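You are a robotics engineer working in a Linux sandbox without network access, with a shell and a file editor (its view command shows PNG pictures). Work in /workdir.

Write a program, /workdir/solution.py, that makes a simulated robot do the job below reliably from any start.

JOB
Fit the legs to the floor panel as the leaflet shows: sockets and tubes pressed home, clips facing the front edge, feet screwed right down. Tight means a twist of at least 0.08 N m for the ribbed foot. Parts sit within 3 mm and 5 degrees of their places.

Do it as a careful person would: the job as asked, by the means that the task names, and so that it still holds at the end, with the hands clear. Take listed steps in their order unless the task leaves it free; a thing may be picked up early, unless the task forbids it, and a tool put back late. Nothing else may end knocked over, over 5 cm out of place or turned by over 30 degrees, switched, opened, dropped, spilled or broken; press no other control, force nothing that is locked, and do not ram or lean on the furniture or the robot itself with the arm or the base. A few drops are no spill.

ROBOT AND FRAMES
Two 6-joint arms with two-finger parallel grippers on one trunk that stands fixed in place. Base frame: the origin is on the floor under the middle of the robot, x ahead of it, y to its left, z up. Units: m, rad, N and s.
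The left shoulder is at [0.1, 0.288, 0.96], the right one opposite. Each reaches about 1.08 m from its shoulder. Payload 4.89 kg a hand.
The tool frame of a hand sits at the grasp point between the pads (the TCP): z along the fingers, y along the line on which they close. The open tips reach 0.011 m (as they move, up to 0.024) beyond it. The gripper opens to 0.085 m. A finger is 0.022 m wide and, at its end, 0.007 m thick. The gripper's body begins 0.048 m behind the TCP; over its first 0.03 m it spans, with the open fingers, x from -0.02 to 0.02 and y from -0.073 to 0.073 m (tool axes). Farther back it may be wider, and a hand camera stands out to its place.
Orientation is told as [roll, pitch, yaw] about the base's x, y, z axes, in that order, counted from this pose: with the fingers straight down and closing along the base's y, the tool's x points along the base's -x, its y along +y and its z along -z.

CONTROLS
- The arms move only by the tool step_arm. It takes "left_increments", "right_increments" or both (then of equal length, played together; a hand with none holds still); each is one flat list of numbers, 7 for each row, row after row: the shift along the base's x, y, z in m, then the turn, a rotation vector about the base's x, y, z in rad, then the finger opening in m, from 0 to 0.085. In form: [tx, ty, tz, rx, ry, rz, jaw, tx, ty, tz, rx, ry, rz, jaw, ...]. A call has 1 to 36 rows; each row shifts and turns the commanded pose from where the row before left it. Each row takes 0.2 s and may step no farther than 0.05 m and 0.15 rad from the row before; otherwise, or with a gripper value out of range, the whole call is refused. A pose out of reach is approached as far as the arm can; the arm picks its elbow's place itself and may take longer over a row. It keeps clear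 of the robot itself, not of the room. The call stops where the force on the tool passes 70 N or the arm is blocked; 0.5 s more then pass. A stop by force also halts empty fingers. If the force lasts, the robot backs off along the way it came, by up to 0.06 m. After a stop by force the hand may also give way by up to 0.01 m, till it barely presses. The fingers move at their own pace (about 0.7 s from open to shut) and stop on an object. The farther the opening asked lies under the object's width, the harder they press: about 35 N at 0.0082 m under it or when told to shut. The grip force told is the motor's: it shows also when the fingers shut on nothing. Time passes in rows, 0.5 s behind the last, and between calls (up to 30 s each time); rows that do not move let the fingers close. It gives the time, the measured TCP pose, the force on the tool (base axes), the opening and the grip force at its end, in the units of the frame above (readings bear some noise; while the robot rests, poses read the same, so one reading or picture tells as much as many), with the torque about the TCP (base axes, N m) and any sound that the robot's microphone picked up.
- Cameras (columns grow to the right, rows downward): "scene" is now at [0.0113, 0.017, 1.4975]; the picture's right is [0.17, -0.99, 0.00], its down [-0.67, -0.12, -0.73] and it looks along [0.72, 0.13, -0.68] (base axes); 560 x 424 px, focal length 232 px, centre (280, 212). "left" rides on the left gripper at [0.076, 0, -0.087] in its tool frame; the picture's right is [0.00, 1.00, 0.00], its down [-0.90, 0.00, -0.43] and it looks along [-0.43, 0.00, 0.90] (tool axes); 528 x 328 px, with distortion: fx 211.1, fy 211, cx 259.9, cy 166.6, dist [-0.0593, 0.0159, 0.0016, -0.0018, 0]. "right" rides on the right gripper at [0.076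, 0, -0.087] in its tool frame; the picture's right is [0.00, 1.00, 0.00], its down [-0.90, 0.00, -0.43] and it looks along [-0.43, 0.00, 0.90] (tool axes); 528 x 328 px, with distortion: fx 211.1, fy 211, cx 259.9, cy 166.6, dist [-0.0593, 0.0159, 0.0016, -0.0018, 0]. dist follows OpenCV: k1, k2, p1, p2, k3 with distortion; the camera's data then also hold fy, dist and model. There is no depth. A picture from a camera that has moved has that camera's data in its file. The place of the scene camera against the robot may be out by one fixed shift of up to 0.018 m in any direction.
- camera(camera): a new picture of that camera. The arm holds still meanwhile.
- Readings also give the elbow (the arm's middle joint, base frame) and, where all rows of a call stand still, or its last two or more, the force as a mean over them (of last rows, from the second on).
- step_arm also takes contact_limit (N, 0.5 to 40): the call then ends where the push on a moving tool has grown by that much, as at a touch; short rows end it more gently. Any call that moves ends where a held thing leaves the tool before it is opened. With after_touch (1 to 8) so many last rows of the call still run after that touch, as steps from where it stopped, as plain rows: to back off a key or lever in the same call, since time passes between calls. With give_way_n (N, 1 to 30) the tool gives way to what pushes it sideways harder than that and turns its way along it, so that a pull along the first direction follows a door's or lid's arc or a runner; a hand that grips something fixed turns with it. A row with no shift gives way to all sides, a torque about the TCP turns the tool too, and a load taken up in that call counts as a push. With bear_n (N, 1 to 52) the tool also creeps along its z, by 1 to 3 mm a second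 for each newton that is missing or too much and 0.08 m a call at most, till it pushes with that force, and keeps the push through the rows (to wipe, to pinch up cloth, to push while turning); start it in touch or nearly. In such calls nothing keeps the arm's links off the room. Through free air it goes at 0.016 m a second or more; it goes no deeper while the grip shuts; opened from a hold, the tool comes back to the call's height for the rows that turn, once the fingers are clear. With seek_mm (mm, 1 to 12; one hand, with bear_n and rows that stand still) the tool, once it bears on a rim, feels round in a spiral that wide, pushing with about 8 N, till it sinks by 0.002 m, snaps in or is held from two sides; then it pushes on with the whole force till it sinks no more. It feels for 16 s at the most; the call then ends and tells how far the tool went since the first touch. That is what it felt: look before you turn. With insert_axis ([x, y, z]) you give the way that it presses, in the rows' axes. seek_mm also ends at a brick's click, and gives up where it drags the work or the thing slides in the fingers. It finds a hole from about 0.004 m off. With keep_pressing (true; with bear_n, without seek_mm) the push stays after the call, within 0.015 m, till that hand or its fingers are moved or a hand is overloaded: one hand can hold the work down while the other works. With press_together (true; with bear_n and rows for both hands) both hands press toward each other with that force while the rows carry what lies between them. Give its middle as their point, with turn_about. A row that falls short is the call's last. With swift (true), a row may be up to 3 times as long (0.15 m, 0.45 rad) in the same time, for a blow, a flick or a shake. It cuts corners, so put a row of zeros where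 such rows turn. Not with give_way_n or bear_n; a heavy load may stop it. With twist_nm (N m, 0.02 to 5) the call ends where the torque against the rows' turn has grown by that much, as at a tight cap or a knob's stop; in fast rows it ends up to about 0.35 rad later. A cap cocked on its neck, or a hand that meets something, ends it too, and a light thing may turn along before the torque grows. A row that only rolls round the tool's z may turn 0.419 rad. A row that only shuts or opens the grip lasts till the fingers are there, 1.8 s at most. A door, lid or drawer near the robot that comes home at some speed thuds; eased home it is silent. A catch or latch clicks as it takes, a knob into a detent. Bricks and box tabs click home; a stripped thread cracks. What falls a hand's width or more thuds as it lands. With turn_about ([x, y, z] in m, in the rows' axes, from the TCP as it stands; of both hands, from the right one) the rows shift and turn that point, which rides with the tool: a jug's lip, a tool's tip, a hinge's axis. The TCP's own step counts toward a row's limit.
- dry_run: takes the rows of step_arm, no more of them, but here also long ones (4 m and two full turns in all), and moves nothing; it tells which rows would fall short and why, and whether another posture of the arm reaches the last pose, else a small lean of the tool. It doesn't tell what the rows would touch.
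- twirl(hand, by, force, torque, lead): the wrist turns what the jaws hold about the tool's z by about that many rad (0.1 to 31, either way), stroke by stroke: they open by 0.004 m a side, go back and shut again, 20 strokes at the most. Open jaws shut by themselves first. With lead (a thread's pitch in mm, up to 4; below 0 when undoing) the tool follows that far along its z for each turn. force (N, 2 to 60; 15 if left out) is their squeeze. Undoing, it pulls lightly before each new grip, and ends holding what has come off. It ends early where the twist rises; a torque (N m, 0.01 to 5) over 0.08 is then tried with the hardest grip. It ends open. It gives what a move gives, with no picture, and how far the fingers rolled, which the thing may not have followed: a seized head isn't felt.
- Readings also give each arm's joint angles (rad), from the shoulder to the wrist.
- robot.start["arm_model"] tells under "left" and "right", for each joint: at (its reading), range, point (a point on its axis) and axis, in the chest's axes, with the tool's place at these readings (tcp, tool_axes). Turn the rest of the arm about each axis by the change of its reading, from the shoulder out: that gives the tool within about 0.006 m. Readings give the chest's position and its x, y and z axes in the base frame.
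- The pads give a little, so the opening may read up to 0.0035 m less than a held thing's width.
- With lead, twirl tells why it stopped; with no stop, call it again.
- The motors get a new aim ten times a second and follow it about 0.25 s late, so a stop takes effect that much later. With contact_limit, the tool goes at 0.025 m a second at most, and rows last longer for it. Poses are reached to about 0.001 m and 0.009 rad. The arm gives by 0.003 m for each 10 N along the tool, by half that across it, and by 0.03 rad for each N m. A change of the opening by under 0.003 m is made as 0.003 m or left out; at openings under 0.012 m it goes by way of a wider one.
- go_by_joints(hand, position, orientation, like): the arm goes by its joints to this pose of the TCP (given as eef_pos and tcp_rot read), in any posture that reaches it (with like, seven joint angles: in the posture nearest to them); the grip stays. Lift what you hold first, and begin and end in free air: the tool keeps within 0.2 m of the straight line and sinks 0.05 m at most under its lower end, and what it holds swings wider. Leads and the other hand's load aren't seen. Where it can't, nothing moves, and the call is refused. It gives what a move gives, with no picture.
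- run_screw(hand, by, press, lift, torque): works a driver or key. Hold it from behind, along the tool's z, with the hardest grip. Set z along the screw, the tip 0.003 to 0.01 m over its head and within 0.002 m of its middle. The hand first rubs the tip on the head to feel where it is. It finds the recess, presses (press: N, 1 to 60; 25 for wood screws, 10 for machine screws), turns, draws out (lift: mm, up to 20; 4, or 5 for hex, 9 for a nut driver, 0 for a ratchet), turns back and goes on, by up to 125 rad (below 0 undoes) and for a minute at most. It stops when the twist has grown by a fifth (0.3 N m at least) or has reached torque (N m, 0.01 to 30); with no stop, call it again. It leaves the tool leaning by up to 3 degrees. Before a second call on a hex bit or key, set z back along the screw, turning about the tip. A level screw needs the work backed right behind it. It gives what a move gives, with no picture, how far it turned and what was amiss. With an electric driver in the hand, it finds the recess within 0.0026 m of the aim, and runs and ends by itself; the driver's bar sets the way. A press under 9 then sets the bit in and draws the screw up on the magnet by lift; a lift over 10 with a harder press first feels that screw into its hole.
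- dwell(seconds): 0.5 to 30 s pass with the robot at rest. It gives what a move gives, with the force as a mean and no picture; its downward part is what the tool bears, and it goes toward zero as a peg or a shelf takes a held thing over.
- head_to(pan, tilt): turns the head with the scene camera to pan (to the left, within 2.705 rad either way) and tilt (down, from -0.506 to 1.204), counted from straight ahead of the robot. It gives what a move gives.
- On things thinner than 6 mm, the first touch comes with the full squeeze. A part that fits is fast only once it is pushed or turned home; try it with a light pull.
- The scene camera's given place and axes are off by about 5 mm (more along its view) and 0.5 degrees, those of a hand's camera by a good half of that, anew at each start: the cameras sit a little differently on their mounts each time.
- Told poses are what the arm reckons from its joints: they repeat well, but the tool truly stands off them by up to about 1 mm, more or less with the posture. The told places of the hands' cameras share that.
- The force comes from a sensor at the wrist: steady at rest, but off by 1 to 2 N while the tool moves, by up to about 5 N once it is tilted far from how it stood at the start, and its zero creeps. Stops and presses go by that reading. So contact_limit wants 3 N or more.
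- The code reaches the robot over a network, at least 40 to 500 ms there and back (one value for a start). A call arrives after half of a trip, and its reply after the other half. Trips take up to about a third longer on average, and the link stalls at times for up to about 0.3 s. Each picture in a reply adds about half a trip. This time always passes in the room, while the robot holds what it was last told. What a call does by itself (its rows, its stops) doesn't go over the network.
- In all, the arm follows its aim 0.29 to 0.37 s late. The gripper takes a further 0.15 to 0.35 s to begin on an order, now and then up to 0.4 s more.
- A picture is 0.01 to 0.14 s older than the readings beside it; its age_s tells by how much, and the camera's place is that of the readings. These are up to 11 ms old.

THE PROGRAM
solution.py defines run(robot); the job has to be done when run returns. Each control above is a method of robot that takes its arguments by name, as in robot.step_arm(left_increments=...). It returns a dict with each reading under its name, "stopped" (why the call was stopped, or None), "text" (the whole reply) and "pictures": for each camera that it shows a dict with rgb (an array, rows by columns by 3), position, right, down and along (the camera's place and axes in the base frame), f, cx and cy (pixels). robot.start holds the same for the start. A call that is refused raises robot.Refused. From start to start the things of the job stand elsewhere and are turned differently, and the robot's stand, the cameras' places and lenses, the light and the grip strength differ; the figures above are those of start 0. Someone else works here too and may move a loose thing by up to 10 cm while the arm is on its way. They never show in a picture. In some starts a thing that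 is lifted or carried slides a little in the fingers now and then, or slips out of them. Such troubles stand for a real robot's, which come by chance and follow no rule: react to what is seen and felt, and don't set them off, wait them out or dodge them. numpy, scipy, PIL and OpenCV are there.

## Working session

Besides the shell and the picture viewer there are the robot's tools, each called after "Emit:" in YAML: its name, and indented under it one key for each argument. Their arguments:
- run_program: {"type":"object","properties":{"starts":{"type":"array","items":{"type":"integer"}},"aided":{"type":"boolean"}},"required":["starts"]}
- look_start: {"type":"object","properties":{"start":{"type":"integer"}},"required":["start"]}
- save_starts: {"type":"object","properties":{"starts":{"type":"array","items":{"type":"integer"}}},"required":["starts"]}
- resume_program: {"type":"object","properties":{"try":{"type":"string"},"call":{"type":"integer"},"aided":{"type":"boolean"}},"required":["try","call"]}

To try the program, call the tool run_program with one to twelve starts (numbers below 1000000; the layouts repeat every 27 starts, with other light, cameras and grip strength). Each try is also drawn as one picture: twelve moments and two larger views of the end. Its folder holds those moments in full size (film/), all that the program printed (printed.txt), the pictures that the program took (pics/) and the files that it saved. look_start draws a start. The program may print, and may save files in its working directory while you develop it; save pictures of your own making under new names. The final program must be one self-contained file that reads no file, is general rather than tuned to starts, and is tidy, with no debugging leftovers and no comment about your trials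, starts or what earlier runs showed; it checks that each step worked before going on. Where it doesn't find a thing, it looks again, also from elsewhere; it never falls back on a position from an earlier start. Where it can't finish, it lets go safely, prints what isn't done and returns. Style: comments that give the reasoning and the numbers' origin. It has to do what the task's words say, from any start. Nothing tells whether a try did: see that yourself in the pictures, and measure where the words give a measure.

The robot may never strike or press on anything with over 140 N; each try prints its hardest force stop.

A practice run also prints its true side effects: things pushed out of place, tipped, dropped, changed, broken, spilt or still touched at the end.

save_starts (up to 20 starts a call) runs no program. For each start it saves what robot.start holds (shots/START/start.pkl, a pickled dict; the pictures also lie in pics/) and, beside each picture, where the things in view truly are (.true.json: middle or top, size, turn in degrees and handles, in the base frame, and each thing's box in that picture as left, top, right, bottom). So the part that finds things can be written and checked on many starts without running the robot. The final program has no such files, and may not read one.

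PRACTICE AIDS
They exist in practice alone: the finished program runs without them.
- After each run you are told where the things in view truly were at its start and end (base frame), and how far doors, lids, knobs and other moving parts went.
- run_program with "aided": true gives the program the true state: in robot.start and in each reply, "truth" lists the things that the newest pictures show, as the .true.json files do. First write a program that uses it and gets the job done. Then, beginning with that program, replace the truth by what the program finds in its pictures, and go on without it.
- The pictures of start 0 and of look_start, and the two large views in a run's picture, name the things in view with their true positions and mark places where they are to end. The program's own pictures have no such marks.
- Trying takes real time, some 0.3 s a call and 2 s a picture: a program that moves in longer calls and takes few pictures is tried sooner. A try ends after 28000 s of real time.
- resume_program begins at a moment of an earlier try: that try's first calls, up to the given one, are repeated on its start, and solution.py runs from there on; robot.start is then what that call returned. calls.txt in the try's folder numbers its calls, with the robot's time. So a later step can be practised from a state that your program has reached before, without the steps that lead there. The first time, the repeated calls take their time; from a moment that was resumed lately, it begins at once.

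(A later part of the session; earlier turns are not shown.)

View /workdir/runs/054_start208/film.png

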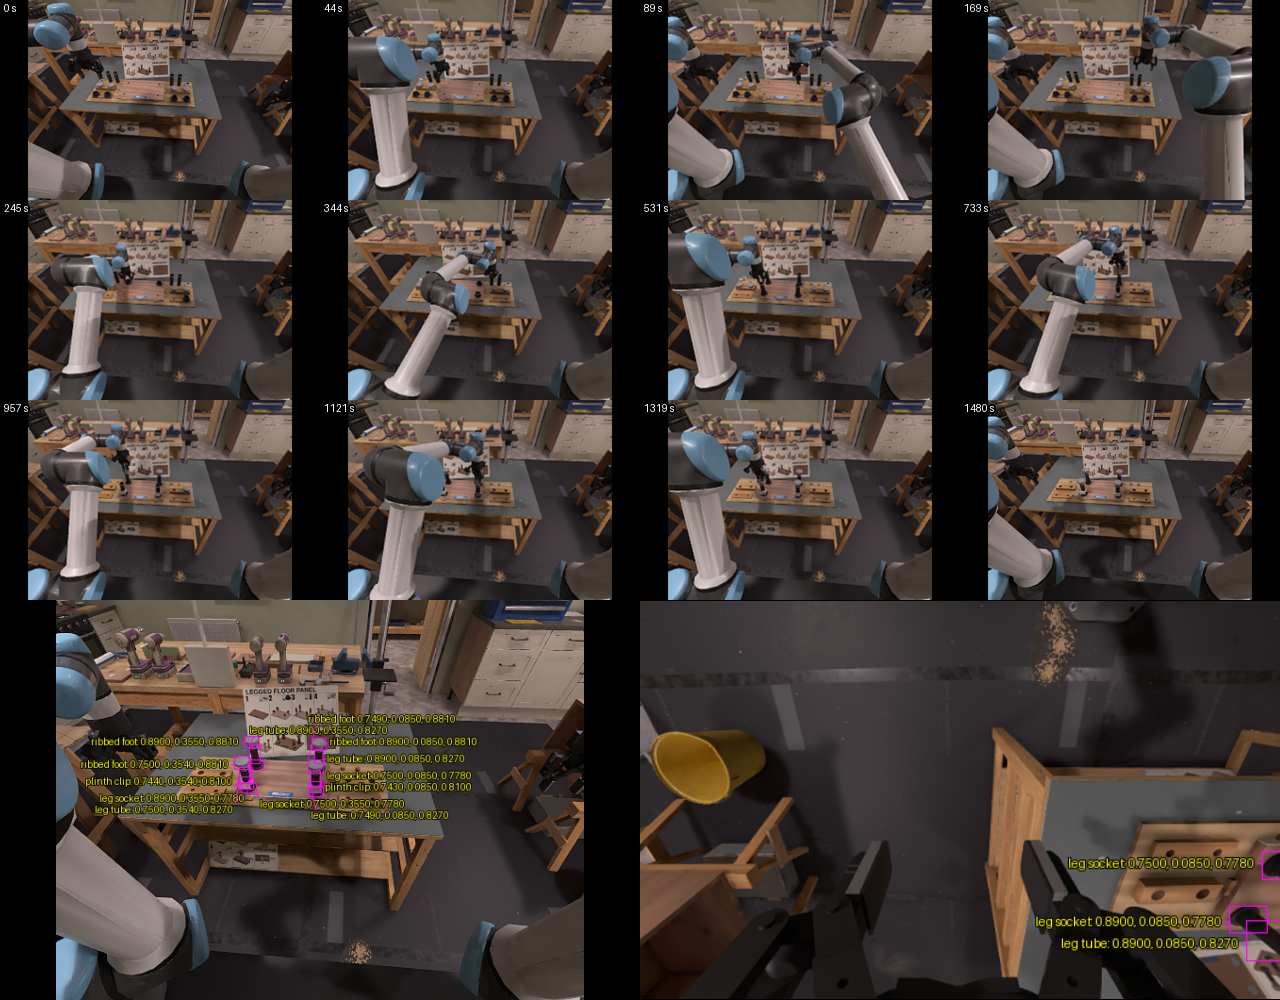

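Emit:
run_program:
  starts: [210,211,212,213,214,215,216,217,218,219,220,221]
  aided: false

```text
start 210: the program ran to its end; ended at 1463 s after 515 calls; force stops 0; side effects: none; picture: runs/055_start210/film.png
truly, at the start (base frame, m): plinth clip middle [0.935, 0.551, 0.766], turned -65.0 degrees; plinth clip middle [0.94, -0.225, 0.766], turned -99.0 degrees; leg socket middle [0.727, 0.432, 0.771], turned -90.0 degrees; leg tube middle [0.915, 0.41, 0.804], turned -90.0 degrees; ribbed foot middle [0.82, 0.432, 0.778], turned -90.0 degrees; leg socket middle [0.727, 0.527, 0.771], turned -90.0 degrees; leg tube middle [0.915, 0.475, 0.804], turned -90.0 degrees; ribbed foot middle [0.82, 0.527, 0.778], turned -90.0 degrees; leg socket middle [0.727, -0.092, 0.771], turned -90.0 degrees; leg tube middle [0.915, -0.07, 0.804], turned -90.0 degrees; ribbed foot middle [0.82, -0.092, 0.778], turned -90.0 degrees; leg socket middle [0.727, -0.187, 0.771], turned -90.0 degrees; leg tube middle [0.915, -0.135, 0.804], turned -90.0 degrees; ribbed foot middle [0.82, -0.187, 0.778], turned -90.0 degrees
truly, at the end (base frame, m): plinth clip middle [0.743, 0.306, 0.81], turned -90.0 degrees; plinth clip middle [0.742, 0.036, 0.81], turned -92.0 degrees; leg socket middle [0.889, 0.306, 0.778], turned -100.0 degrees; leg tube middle [0.889, 0.306, 0.827], turned -122.0 degrees; ribbed foot middle [0.889, 0.306, 0.881], turned -104.0 degrees; leg socket middle [0.749, 0.306, 0.778], turned -108.0 degrees; leg tube middle [0.749, 0.306, 0.827], turned -106.0 degrees; ribbed foot middle [0.749, 0.306, 0.881], turned -109.0 degrees; leg socket middle [0.889, 0.036, 0.778], turned -77.0 degrees; leg tube middle [0.889, 0.036, 0.827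], turned -116.0 degrees; ribbed foot middle [0.889, 0.036, 0.881], turned -82.0 degrees; leg socket middle [0.749, 0.036, 0.778], turned -76.0 degrees; leg tube middle [0.749, 0.036, 0.827], turned -124.0 degrees; ribbed foot middle [0.749, 0.036, 0.881], turned -124.0 degrees
truly, parts that move: laser bracket slides from 0 (shut) to 160 (open) mm: -0 at the start, -0 to -0 on the way, -0 at the end
All four legs are fitted.

start 211: the program ran to its end; ended at 1698 s after 736 calls; force stops 0; side effects: none; picture: runs/055_start211/film.png
truly, at the start (base frame, m): plinth clip middle [0.913, 0.548, 0.766], turned -90.0 degrees; plinth clip middle [0.913, -0.208, 0.766], turned -90.0 degrees; leg socket middle [0.727, 0.432, 0.771], turned -90.0 degrees; leg tube middle [0.915, 0.41, 0.804], turned -90.0 degrees; ribbed foot middle [0.82, 0.432, 0.778], turned -90.0 degrees; leg socket middle [0.727, 0.527, 0.771], turned -90.0 degrees; leg tube middle [0.915, 0.475, 0.804], turned -90.0 degrees; ribbed foot middle [0.82, 0.527, 0.778], turned -90.0 degrees; leg socket middle [0.727, -0.092, 0.771], turned -90.0 degrees; leg tube middle [0.915, -0.07, 0.804], turned -90.0 degrees; ribbed foot middle [0.82, -0.092, 0.778], turned -90.0 degrees; leg socket middle [0.727, -0.187, 0.771], turned -90.0 degrees; leg tube middle [0.915, -0.135, 0.804], turned -90.0 degrees; ribbed foot middle [0.82, -0.187, 0.778], turned -90.0 degrees
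truly, at the end (base frame, m): plinth clip middle [0.743, 0.305, 0.81], turned -89.0 degrees; plinth clip middle [0.743, 0.036, 0.81], turned -91.0 degrees; leg socket middle [0.89, 0.306, 0.778], turned -100.0 degrees; leg tube middle [0.89, 0.306, 0.827], turned -166.0 degrees; ribbed foot middle [0.89, 0.306, 0.881], turned -137.0 degrees; leg socket middle [0.75, 0.305, 0.778], turned -108.0 degrees; leg tube middle [0.75, 0.306, 0.827], turned -108.0 degrees; ribbed foot middle [0.75, 0.306, 0.881], turned -111.0 degrees; leg socket middle [0.89, 0.036, 0.778], turned -77.0 degrees; leg tube middle [0.89, 0.036, 0.827], turned -130.0 degrees; ribbed foot middle [0.89, 0.036, 0.881], turned -86.0 degrees; leg socket middle [0.75, 0.035, 0.778], turned -76.0 degrees; leg tube middle [0.75, 0.035, 0.827], turned -22.0 degrees; ribbed foot middle [0.75, 0.035, 0.881], turned -21.0 degrees
truly, parts that move: laser bracket slides from 0 (shut) to 160 (open) mm: -0 at the start, -0 to -0 on the way, -0 at the end
Trouble: the clip is no longer where it was
All four legs are fitted.

start 212: the program ran to its end; ended at 1570 s after 549 calls; force stops 0; side effects: none; picture: runs/055_start212/film.png
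truly, at the start (base frame, m): plinth clip middle [0.937, 0.559, 0.766], turned -76.0 degrees; plinth clip middle [0.94, -0.207, 0.766], turned -50.0 degrees; leg socket middle [0.727, 0.432, 0.771], turned -90.0 degrees; leg tube middle [0.915, 0.41, 0.804], turned -90.0 degrees; ribbed foot middle [0.82, 0.432, 0.778], turned -90.0 degrees; leg socket middle [0.727, 0.527, 0.771], turned -90.0 degrees; leg tube middle [0.915, 0.475, 0.804], turned -90.0 degrees; ribbed foot middle [0.82, 0.527, 0.778], turned -90.0 degrees; leg socket middle [0.727, -0.092, 0.771], turned -90.0 degrees; leg tube middle [0.915, -0.07, 0.804], turned -90.0 degrees; ribbed foot middle [0.82, -0.092, 0.778], turned -90.0 degrees; leg socket middle [0.727, -0.187, 0.771], turned -90.0 degrees; leg tube middle [0.915, -0.135, 0.804], turned -90.0 degrees; ribbed foot middle [0.82, -0.187, 0.778], turned -90.0 degrees; unit floor panel middle [0.82, 0.17, 0.761], turned -90.0 degrees; leg kit board middle [0.815, 0.17, 0.758], turned -90.0 degrees
truly, at the end (base frame, m): plinth clip middle [0.743, 0.305, 0.81], turned -89.0 degrees; plinth clip middle [0.742, 0.035, 0.81], turned -91.0 degrees; leg socket middle [0.89, 0.305, 0.778], turned -100.0 degrees; leg tube middle [0.89, 0.305, 0.827], turned -128.0 degrees; ribbed foot middle [0.89, 0.305, 0.881], turned -98.0 degrees; leg socket middle [0.75, 0.305, 0.778], turned -107.0 degrees; leg tube middle [0.75, 0.305, 0.827], turned -104.0 degrees; ribbed foot middle [0.75, 0.305, 0.881], turned -107.0 degrees; leg socket middle [0.89, 0.035, 0.778], turned -77.0 degrees; leg tube middle [0.889, 0.035, 0.827], turned -124.0 degrees; ribbed foot middle [0.889, 0.035, 0.881], turned -83.0 degrees; leg socket middle [0.75, 0.035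, 0.778], turned -79.0 degrees; leg tube middle [0.749, 0.035, 0.827], turned -77.0 degrees; ribbed foot middle [0.749, 0.035, 0.881], turned -76.0 degrees
truly, parts that move: laser bracket slides from 0 (shut) to 160 (open) mm: -0 at the start, -0 to -0 on the way, -0 at the end
All four legs are fitted.

start 213: the program ran to its end; ended at 1870 s after 672 calls; force stops 0; side effects: none; picture: runs/055_start213/film.png
truly, at the start (base frame, m): plinth clip middle [0.913, 0.548, 0.766], turned -90.0 degrees; plinth clip middle [0.913, -0.208, 0.766], turned -90.0 degrees; leg socket middle [0.727, 0.432, 0.771], turned -90.0 degrees; leg tube middle [0.915, 0.41, 0.804], turned -90.0 degrees; ribbed foot middle [0.82, 0.432, 0.778], turned -90.0 degrees; leg socket middle [0.727, 0.527, 0.771], turned -90.0 degrees; leg tube middle [0.915, 0.475, 0.804], turned -90.0 degrees; ribbed foot middle [0.82, 0.527, 0.778], turned -90.0 degrees; leg socket middle [0.727, -0.092, 0.771], turned -90.0 degrees; leg tube middle [0.915, -0.07, 0.804], turned -90.0 degrees; ribbed foot middle [0.82, -0.092, 0.778], turned -90.0 degrees; leg socket middle [0.727, -0.187, 0.771], turned -90.0 degrees; leg tube middle [0.915, -0.135, 0.804], turned -90.0 degrees; ribbed foot middle [0.82, -0.187, 0.778], turned -90.0 degrees; unit floor panel middle [0.82, 0.17, 0.761], turned -90.0 degrees; leg kit board middle [0.815, 0.17, 0.758], turned -90.0 degrees
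truly, at the end (base frame, m): plinth clip middle [0.744, 0.306, 0.81], turned -92.0 degrees; plinth clip middle [0.742, 0.036, 0.81], turned -92.0 degrees; leg socket middle [0.891, 0.305, 0.778], turned -100.0 degrees; leg tube middle [0.89, 0.305, 0.827], turned -131.0 degrees; ribbed foot middle [0.89, 0.305, 0.881], turned -102.0 degrees; leg socket middle [0.751, 0.306, 0.778], turned -108.0 degrees; leg tube middle [0.751, 0.306, 0.827], turned -114.0 degrees; ribbed foot middle [0.751, 0.306, 0.881], turned -118.0 degrees; leg socket middle [0.89, 0.035, 0.778], turned -77.0 degrees; leg tube middle [0.89, 0.035, 0.827], turned -126.0 degrees; ribbed foot middle [0.89, 0.035, 0.881], turned -85.0 degrees; leg socket middle [0.75, 0.036, 0.778], turned -77.0 degrees; leg tube middle [0.75, 0.036, 0.827], turned 116.0 degrees; ribbed foot middle [0.75, 0.036, 0.881], turned 116.0 degrees
All four legs are fitted.

start 214: the program ran to its end; ended at 1531 s after 605 calls; force stops 0; side effects: none; picture: runs/055_start214/film.png
truly, at the start (base frame, m): plinth clip middle [0.913, 0.548, 0.766], turned -90.0 degrees; plinth clip middle [0.939, -0.216, 0.766], turned -71.0 degrees; leg socket middle [0.727, 0.432, 0.771], turned -90.0 degrees; leg tube middle [0.915, 0.41, 0.804], turned -90.0 degrees; ribbed foot middle [0.82, 0.432, 0.778], turned -90.0 degrees; leg socket middle [0.727, 0.527, 0.771], turned -90.0 degrees; leg tube middle [0.915, 0.475, 0.804], turned -90.0 degrees; ribbed foot middle [0.82, 0.527, 0.778], turned -90.0 degrees; leg socket middle [0.727, -0.092, 0.771], turned -90.0 degrees; leg tube middle [0.915, -0.07, 0.804], turned -90.0 degrees; ribbed foot middle [0.82, -0.092, 0.778], turned -90.0 degrees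; leg socket middle [0.727, -0.187, 0.771], turned -90.0 degrees; leg tube middle [0.915, -0.135, 0.804], turned -90.0 degrees; ribbed foot middle [0.82, -0.187, 0.778], turned -90.0 degrees
truly, at the end (base frame, m): plinth clip middle [0.744, 0.306, 0.81], turned -92.0 degrees; plinth clip middle [0.743, 0.036, 0.81], turned -90.0 degrees; leg socket middle [0.89, 0.305, 0.778], turned -99.0 degrees; leg tube middle [0.89, 0.306, 0.827], turned -131.0 degrees; ribbed foot middle [0.89, 0.306, 0.881], turned -103.0 degrees; leg socket middle [0.75, 0.306, 0.778], turned -108.0 degrees; leg tube middle [0.75, 0.306, 0.827], turned -103.0 degrees; ribbed foot middle [0.75, 0.306, 0.881], turned -108.0 degrees; leg socket middle [0.89, 0.035, 0.778], turned -77.0 degrees; leg tube middle [0.89, 0.035, 0.827], turned -140.0 degrees; ribbed foot middle [0.89, 0.035, 0.881], turned -106.0 degrees; leg socket middle [0.75, 0.036, 0.778], turned -76.0 degrees; leg tube middle [0.75, 0.036, 0.827], turned -109.0 degrees; ribbed foot middle [0.75, 0.036, 0.881], turned -108.0 degrees
Trouble: the clip is no longer where it was
All four legs are fitted.

start 215: the program ran to its end; ended at 1499 s after 549 calls; force stops 0; side effects: none; picture: runs/055_start215/film.png
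truly, at the start (base frame, m): plinth clip middle [0.905, 0.607, 0.766], turned 21.0 degrees; plinth clip middle [0.911, -0.161, 0.766], turned -152.0 degrees; leg socket middle [0.727, 0.482, 0.771], turned -90.0 degrees; leg tube middle [0.915, 0.46, 0.804], turned -90.0 degrees; ribbed foot middle [0.82, 0.482, 0.778], turned -90.0 degrees; leg socket middle [0.727, 0.577, 0.771], turned -90.0 degrees; leg tube middle [0.915, 0.525, 0.804], turned -90.0 degrees; ribbed foot middle [0.82, 0.577, 0.778], turned -90.0 degrees; leg socket middle [0.727, -0.042, 0.771], turned -90.0 degrees; leg tube middle [0.915, -0.02, 0.804], turned -90.0 degrees; ribbed foot middle [0.82, -0.042, 0.778], turned -90.0 degrees; leg socket middle [0.727, -0.137, 0.771], turned -90.0 degrees; leg tube middle [0.915, -0.085, 0.804], turned -90.0 degrees; ribbed foot middle [0.82, -0.137, 0.778], turned -90.0 degrees; unit floor panel middle [0.82, 0.22, 0.761], turned -90.0 degrees; leg kit board middle [0.815, 0.22, 0.758], turned -90.0 degrees
truly, at the end (base frame, m): plinth clip middle [0.744, 0.356, 0.81], turned -91.0 degrees; plinth clip middle [0.743, 0.086, 0.81], turned -90.0 degrees; leg socket middle [0.89, 0.355, 0.778], turned -99.0 degrees; leg tube middle [0.89, 0.356, 0.827], turned -121.0 degrees; ribbed foot middle [0.89, 0.356, 0.881], turned -102.0 degrees; leg socket middle [0.75, 0.355, 0.778], turned -109.0 degrees; leg tube middle [0.75, 0.356, 0.827], turned -102.0 degrees; ribbed foot middle [0.75, 0.356, 0.881], turned -110.0 degrees; leg socket middle [0.89, 0.085, 0.778], turned -77.0 degrees; leg tube middle [0.89, 0.085, 0.827], turned -76.0 degrees; ribbed foot middle [0.89, 0.085, 0.881], turned -82.0 degrees; leg socket middle [0.75, 0.085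, 0.778], turned -77.0 degrees; leg tube middle [0.75, 0.085, 0.827], turned -28.0 degrees; ribbed foot middle [0.75, 0.085, 0.881], turned -27.0 degrees
All four legs are fitted.

start 216: the program ran to its end; ended at 1517 s after 634 calls; force stops 0; side effects: none; picture: runs/055_start216/film.png
truly, at the start (base frame, m): plinth clip middle [0.913, 0.548, 0.766], turned -90.0 degrees; plinth clip middle [0.907, -0.221, 0.766], turned -70.0 degrees; leg socket middle [0.727, 0.432, 0.771], turned -90.0 degrees; leg tube middle [0.915, 0.41, 0.804], turned -90.0 degrees; ribbed foot middle [0.82, 0.432, 0.778], turned -90.0 degrees; leg socket middle [0.727, 0.527, 0.771], turned -90.0 degrees; leg tube middle [0.915, 0.475, 0.804], turned -90.0 degrees; ribbed foot middle [0.82, 0.527, 0.778], turned -90.0 degrees; leg socket middle [0.727, -0.092, 0.771], turned -90.0 degrees; leg tube middle [0.915, -0.07, 0.804], turned -90.0 degrees; ribbed foot middle [0.82, -0.092, 0.778], turned -90.0 degrees; leg socket middle [0.727, -0.187, 0.771], turned -90.0 degrees; leg tube middle [0.915, -0.135, 0.804], turned -90.0 degrees; ribbed foot middle [0.82, -0.187, 0.778], turned -90.0 degrees; unit floor panel middle [0.82, 0.17, 0.761], turned -90.0 degrees; leg kit board middle [0.815, 0.17, 0.758], turned -90.0 degrees
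truly, at the end (base frame, m): plinth clip middle [0.742, 0.306, 0.81], turned -90.0 degrees; plinth clip middle [0.743, 0.036, 0.81], turned -89.0 degrees; leg socket middle [0.889, 0.306, 0.778], turned -99.0 degrees; leg tube middle [0.889, 0.306, 0.827], turned -130.0 degrees; ribbed foot middle [0.889, 0.306, 0.881], turned -102.0 degrees; leg socket middle [0.749, 0.305, 0.778], turned -108.0 degrees; leg tube middle [0.749, 0.306, 0.827], turned -111.0 degrees; ribbed foot middle [0.749, 0.306, 0.881], turned -113.0 degrees; leg socket middle [0.89, 0.036, 0.778], turned -77.0 degrees; leg tube middle [0.89, 0.036, 0.827], turned -116.0 degrees; ribbed foot middle [0.89, 0.036, 0.881], turned -83.0 degrees; leg socket middle [0.75, 0.035, 0.778], turned -76.0 degrees; leg tube middle [0.75, 0.035, 0.827], turned 143.0 degrees; ribbed foot middle [0.75, 0.035, 0.881], turned 143.0 degrees
All four legs are fitted.

start 217: the program ran to its end; ended at 1544 s after 662 calls; force stops 0; side effects: none; picture: runs/055_start217/film.png
truly, at the start (base frame, m): plinth clip middle [0.913, 0.548, 0.766], turned -90.0 degrees; plinth clip middle [0.913, -0.208, 0.766], turned -90.0 degrees; leg socket middle [0.727, 0.432, 0.771], turned -90.0 degrees; leg tube middle [0.915, 0.41, 0.804], turned -90.0 degrees; ribbed foot middle [0.82, 0.432, 0.778], turned -90.0 degrees; leg socket middle [0.727, 0.527, 0.771], turned -90.0 degrees; leg tube middle [0.915, 0.475, 0.804], turned -90.0 degrees; ribbed foot middle [0.82, 0.527, 0.778], turned -90.0 degrees; leg socket middle [0.727, -0.092, 0.771], turned -90.0 degrees; leg tube middle [0.915, -0.07, 0.804], turned -90.0 degrees; ribbed foot middle [0.82, -0.092, 0.778], turned -90.0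 degrees; leg socket middle [0.727, -0.187, 0.771], turned -90.0 degrees; leg tube middle [0.915, -0.135, 0.804], turned -90.0 degrees; ribbed foot middle [0.82, -0.187, 0.778], turned -90.0 degrees; unit floor panel middle [0.82, 0.17, 0.761], turned -90.0 degrees; leg kit board middle [0.815, 0.17, 0.758], turned -90.0 degrees
truly, at the end (base frame, m): plinth clip middle [0.744, 0.306, 0.81], turned -91.0 degrees; plinth clip middle [0.743, 0.036, 0.81], turned -91.0 degrees; leg socket middle [0.891, 0.305, 0.778], turned -106.0 degrees; leg tube middle [0.891, 0.305, 0.827], turned -153.0 degrees; ribbed foot middle [0.891, 0.305, 0.881], turned -119.0 degrees; leg socket middle [0.751, 0.305, 0.778], turned -105.0 degrees; leg tube middle [0.751, 0.305, 0.827], turned -137.0 degrees; ribbed foot middle [0.751, 0.305, 0.881], turned -136.0 degrees; leg socket middle [0.89, 0.035, 0.778], turned -78.0 degrees; leg tube middle [0.89, 0.035, 0.827], turned -126.0 degrees; ribbed foot middle [0.89, 0.035, 0.881], turned -93.0 degrees; leg socket middle [0.75, 0.035, 0.778], turned -77.0 degrees; leg tube middle [0.75, 0.036, 0.827], turned -78.0 degrees; ribbed foot middle [0.75, 0.036, 0.881], turned -77.0 degrees
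truly, parts that move: laser bracket slides from 0 (shut) to 160 (open) mm: -0 at the start, -0 to -0 on the way, -0 at the end
Trouble: the socket slipped out of the fingers
Trouble: the clip is no longer where it was
All four legs are fitted.

start 218: the program ran to its end; ended at 1571 s after 621 calls; force stops 0; side effects: none; picture: runs/055_start218/film.png
truly, at the start (base frame, m): plinth clip middle [0.896, 0.57, 0.766], turned -46.0 degrees; plinth clip middle [0.914, -0.194, 0.766], turned 84.0 degrees; leg socket middle [0.727, 0.432, 0.771], turned -90.0 degrees; leg tube middle [0.915, 0.41, 0.804], turned -90.0 degrees; ribbed foot middle [0.82, 0.432, 0.778], turned -90.0 degrees; leg socket middle [0.727, 0.527, 0.771], turned -90.0 degrees; leg tube middle [0.915, 0.475, 0.804], turned -90.0 degrees; ribbed foot middle [0.82, 0.527, 0.778], turned -90.0 degrees; leg socket middle [0.727, -0.092, 0.771], turned -90.0 degrees; leg tube middle [0.915, -0.07, 0.804], turned -90.0 degrees; ribbed foot middle [0.82, -0.092, 0.778], turned -90.0 degrees; leg socket middle [0.727, -0.187, 0.771], turned -90.0 degrees; leg tube middle [0.915, -0.135, 0.804], turned -90.0 degrees; ribbed foot middle [0.82, -0.187, 0.778], turned -90.0 degrees
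truly, at the end (base frame, m): plinth clip middle [0.743, 0.306, 0.81], turned -90.0 degrees; plinth clip middle [0.743, 0.035, 0.81], turned -89.0 degrees; leg socket middle [0.89, 0.306, 0.778], turned -100.0 degrees; leg tube middle [0.89, 0.306, 0.827], turned -127.0 degrees; ribbed foot middle [0.89, 0.306, 0.881], turned -99.0 degrees; leg socket middle [0.75, 0.306, 0.778], turned -108.0 degrees; leg tube middle [0.75, 0.306, 0.827], turned -106.0 degrees; ribbed foot middle [0.75, 0.306, 0.881], turned -110.0 degrees; leg socket middle [0.89, 0.036, 0.778], turned -78.0 degrees; leg tube middle [0.89, 0.035, 0.827], turned -130.0 degrees; ribbed foot middle [0.89, 0.035, 0.881], turned -87.0 degrees; leg socket middle [0.75, 0.036, 0.778], turned -76.0 degrees; leg tube middle [0.75, 0.036, 0.827], turned -23.0 degrees; ribbed foot middle [0.75, 0.036, 0.881], turned -23.0 degrees
All four legs are fitted.

start 219: the program ran to its end; ended at 1413 s after 536 calls; force stops 0; side effects: none; picture: runs/055_start219/film.png
truly, at the start (base frame, m): plinth clip middle [0.913, 0.548, 0.766], turned -90.0 degrees; plinth clip middle [0.898, -0.224, 0.766], turned -179.0 degrees; leg socket middle [0.727, 0.432, 0.771], turned -90.0 degrees; leg tube middle [0.915, 0.41, 0.804], turned -90.0 degrees; ribbed foot middle [0.82, 0.432, 0.778], turned -90.0 degrees; leg socket middle [0.727, 0.527, 0.771], turned -90.0 degrees; leg tube middle [0.915, 0.475, 0.804], turned -90.0 degrees; ribbed foot middle [0.82, 0.527, 0.778], turned -90.0 degrees; leg socket middle [0.727, -0.092, 0.771], turned -90.0 degrees; leg tube middle [0.915, -0.07, 0.804], turned -90.0 degrees; ribbed foot middle [0.82, -0.092, 0.778], turned -90.0 degrees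; leg socket middle [0.727, -0.187, 0.771], turned -90.0 degrees; leg tube middle [0.915, -0.135, 0.804], turned -90.0 degrees; ribbed foot middle [0.82, -0.187, 0.778], turned -90.0 degrees; unit floor panel middle [0.82, 0.17, 0.761], turned -90.0 degrees; leg kit board middle [0.815, 0.17, 0.758], turned -90.0 degrees
truly, at the end (base frame, m): plinth clip middle [0.744, 0.306, 0.81], turned -90.0 degrees; plinth clip middle [0.742, 0.036, 0.81], turned -91.0 degrees; leg socket middle [0.89, 0.305, 0.778], turned -100.0 degrees; leg tube middle [0.89, 0.305, 0.827], turned -127.0 degrees; ribbed foot middle [0.89, 0.305, 0.881], turned -99.0 degrees; leg socket middle [0.75, 0.306, 0.778], turned -107.0 degrees; leg tube middle [0.75, 0.306, 0.827], turned -104.0 degrees; ribbed foot middle [0.75, 0.306, 0.881], turned -108.0 degrees; leg socket middle [0.889, 0.035, 0.778], turned -78.0 degrees; leg tube middle [0.889, 0.035, 0.827], turned -124.0 degrees; ribbed foot middle [0.889, 0.035, 0.881], turned -89.0 degrees; leg socket middle [0.749, 0.036, 0.778], turned -79.0 degrees; leg tube middle [0.749, 0.036, 0.827], turned -118.0 degrees; ribbed foot middle [0.749, 0.036, 0.881], turned -121.0 degrees
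All four legs are fitted.

start 220: the program ran to its end; ended at 1547 s after 587 calls; force stops 0; side effects: none; picture: runs/055_start220/film.png
truly, at the start (base frame, m): plinth clip middle [0.905, 0.559, 0.766], turned 96.0 degrees; plinth clip middle [0.913, -0.208, 0.766], turned -90.0 degrees; leg socket middle [0.727, 0.432, 0.771], turned -90.0 degrees; leg tube middle [0.915, 0.41, 0.804], turned -90.0 degrees; ribbed foot middle [0.82, 0.432, 0.778], turned -90.0 degrees; leg socket middle [0.727, 0.527, 0.771], turned -90.0 degrees; leg tube middle [0.915, 0.475, 0.804], turned -90.0 degrees; ribbed foot middle [0.82, 0.527, 0.778], turned -90.0 degrees; leg socket middle [0.727, -0.092, 0.771], turned -90.0 degrees; leg tube middle [0.915, -0.07, 0.804], turned -90.0 degrees; ribbed foot middle [0.82, -0.092, 0.778], turned -90.0 degrees; leg socket middle [0.727, -0.187, 0.771], turned -90.0 degrees; leg tube middle [0.915, -0.135, 0.804], turned -90.0 degrees; ribbed foot middle [0.82, -0.187, 0.778], turned -90.0 degrees
truly, at the end (base frame, m): plinth clip middle [0.743, 0.305, 0.81], turned -88.0 degrees; plinth clip middle [0.743, 0.034, 0.81], turned -89.0 degrees; leg socket middle [0.89, 0.305, 0.778], turned -99.0 degrees; leg tube middle [0.89, 0.306, 0.827], turned -132.0 degrees; ribbed foot middle [0.89, 0.306, 0.881], turned -103.0 degrees; leg socket middle [0.75, 0.305, 0.778], turned -108.0 degrees; leg tube middle [0.75, 0.305, 0.827], turned -107.0 degrees; ribbed foot middle [0.75, 0.305, 0.881], turned -111.0 degrees; leg socket middle [0.89, 0.035, 0.778], turned -78.0 degrees; leg tube middle [0.89, 0.035, 0.827], turned -127.0 degrees; ribbed foot middle [0.89, 0.035, 0.881], turned -85.0 degrees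; leg socket middle [0.75, 0.035, 0.778], turned -77.0 degrees; leg tube middle [0.75, 0.035, 0.827], turned 16.0 degrees; ribbed foot middle [0.75, 0.035, 0.881], turned 15.0 degrees
All four legs are fitted.

start 221: the program ran to its end; ended at 1508 s after 604 calls; force stops 0; side effects: none; picture: runs/055_start221/film.png
truly, at the start (base frame, m): plinth clip middle [0.913, 0.548, 0.766], turned -90.0 degrees; plinth clip middle [0.913, -0.208, 0.766], turned -90.0 degrees; leg socket middle [0.727, 0.432, 0.771], turned -90.0 degrees; leg tube middle [0.915, 0.41, 0.804], turned -90.0 degrees; ribbed foot middle [0.82, 0.432, 0.778], turned -90.0 degrees; leg socket middle [0.727, 0.527, 0.771], turned -90.0 degrees; leg tube middle [0.915, 0.475, 0.804], turned -90.0 degrees; ribbed foot middle [0.82, 0.527, 0.778], turned -90.0 degrees; leg socket middle [0.727, -0.092, 0.771], turned -90.0 degrees; leg tube middle [0.915, -0.07, 0.804], turned -90.0 degrees; ribbed foot middle [0.82, -0.092, 0.778], turned -90.0 degrees; leg socket middle [0.727, -0.187, 0.771], turned -90.0 degrees; leg tube middle [0.915, -0.135, 0.804], turned -90.0 degrees; ribbed foot middle [0.82, -0.187, 0.778], turned -90.0 degrees; unit floor panel middle [0.82, 0.17, 0.761], turned -90.0 degrees; leg kit board middle [0.815, 0.17, 0.758], turned -90.0 degrees
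truly, at the end (base frame, m): plinth clip middle [0.743, 0.305, 0.81], turned -91.0 degrees; plinth clip middle [0.742, 0.035, 0.81], turned -91.0 degrees; leg socket middle [0.89, 0.305, 0.778], turned -99.0 degrees; leg tube middle [0.89, 0.305, 0.827], turned -129.0 degrees; ribbed foot middle [0.89, 0.305, 0.881], turned -101.0 degrees; leg socket middle [0.75, 0.305, 0.778], turned -105.0 degrees; leg tube middle [0.75, 0.305, 0.827], turned -104.0 degrees; ribbed foot middle [0.75, 0.305, 0.881], turned -108.0 degrees; leg socket middle [0.89, 0.035, 0.778], turned -77.0 degrees; leg tube middle [0.889, 0.035, 0.827], turned -132.0 degrees; ribbed foot middle [0.889, 0.035, 0.881], turned -82.0 degrees; leg socket middle [0.75, 0.035, 0.778], turned -76.0 degrees; leg tube middle [0.75, 0.035, 0.827], turned 123.0 degrees; ribbed foot middle [0.75, 0.035, 0.881], turned 122.0 degrees
Trouble: the socket slipped out of the fingers
All four legs are fitted.
```

```bash
cd /workdir && cmp solution.py old/final_v2.py && echo "solution.py unchanged"
```

```text
solution.py unchanged
```

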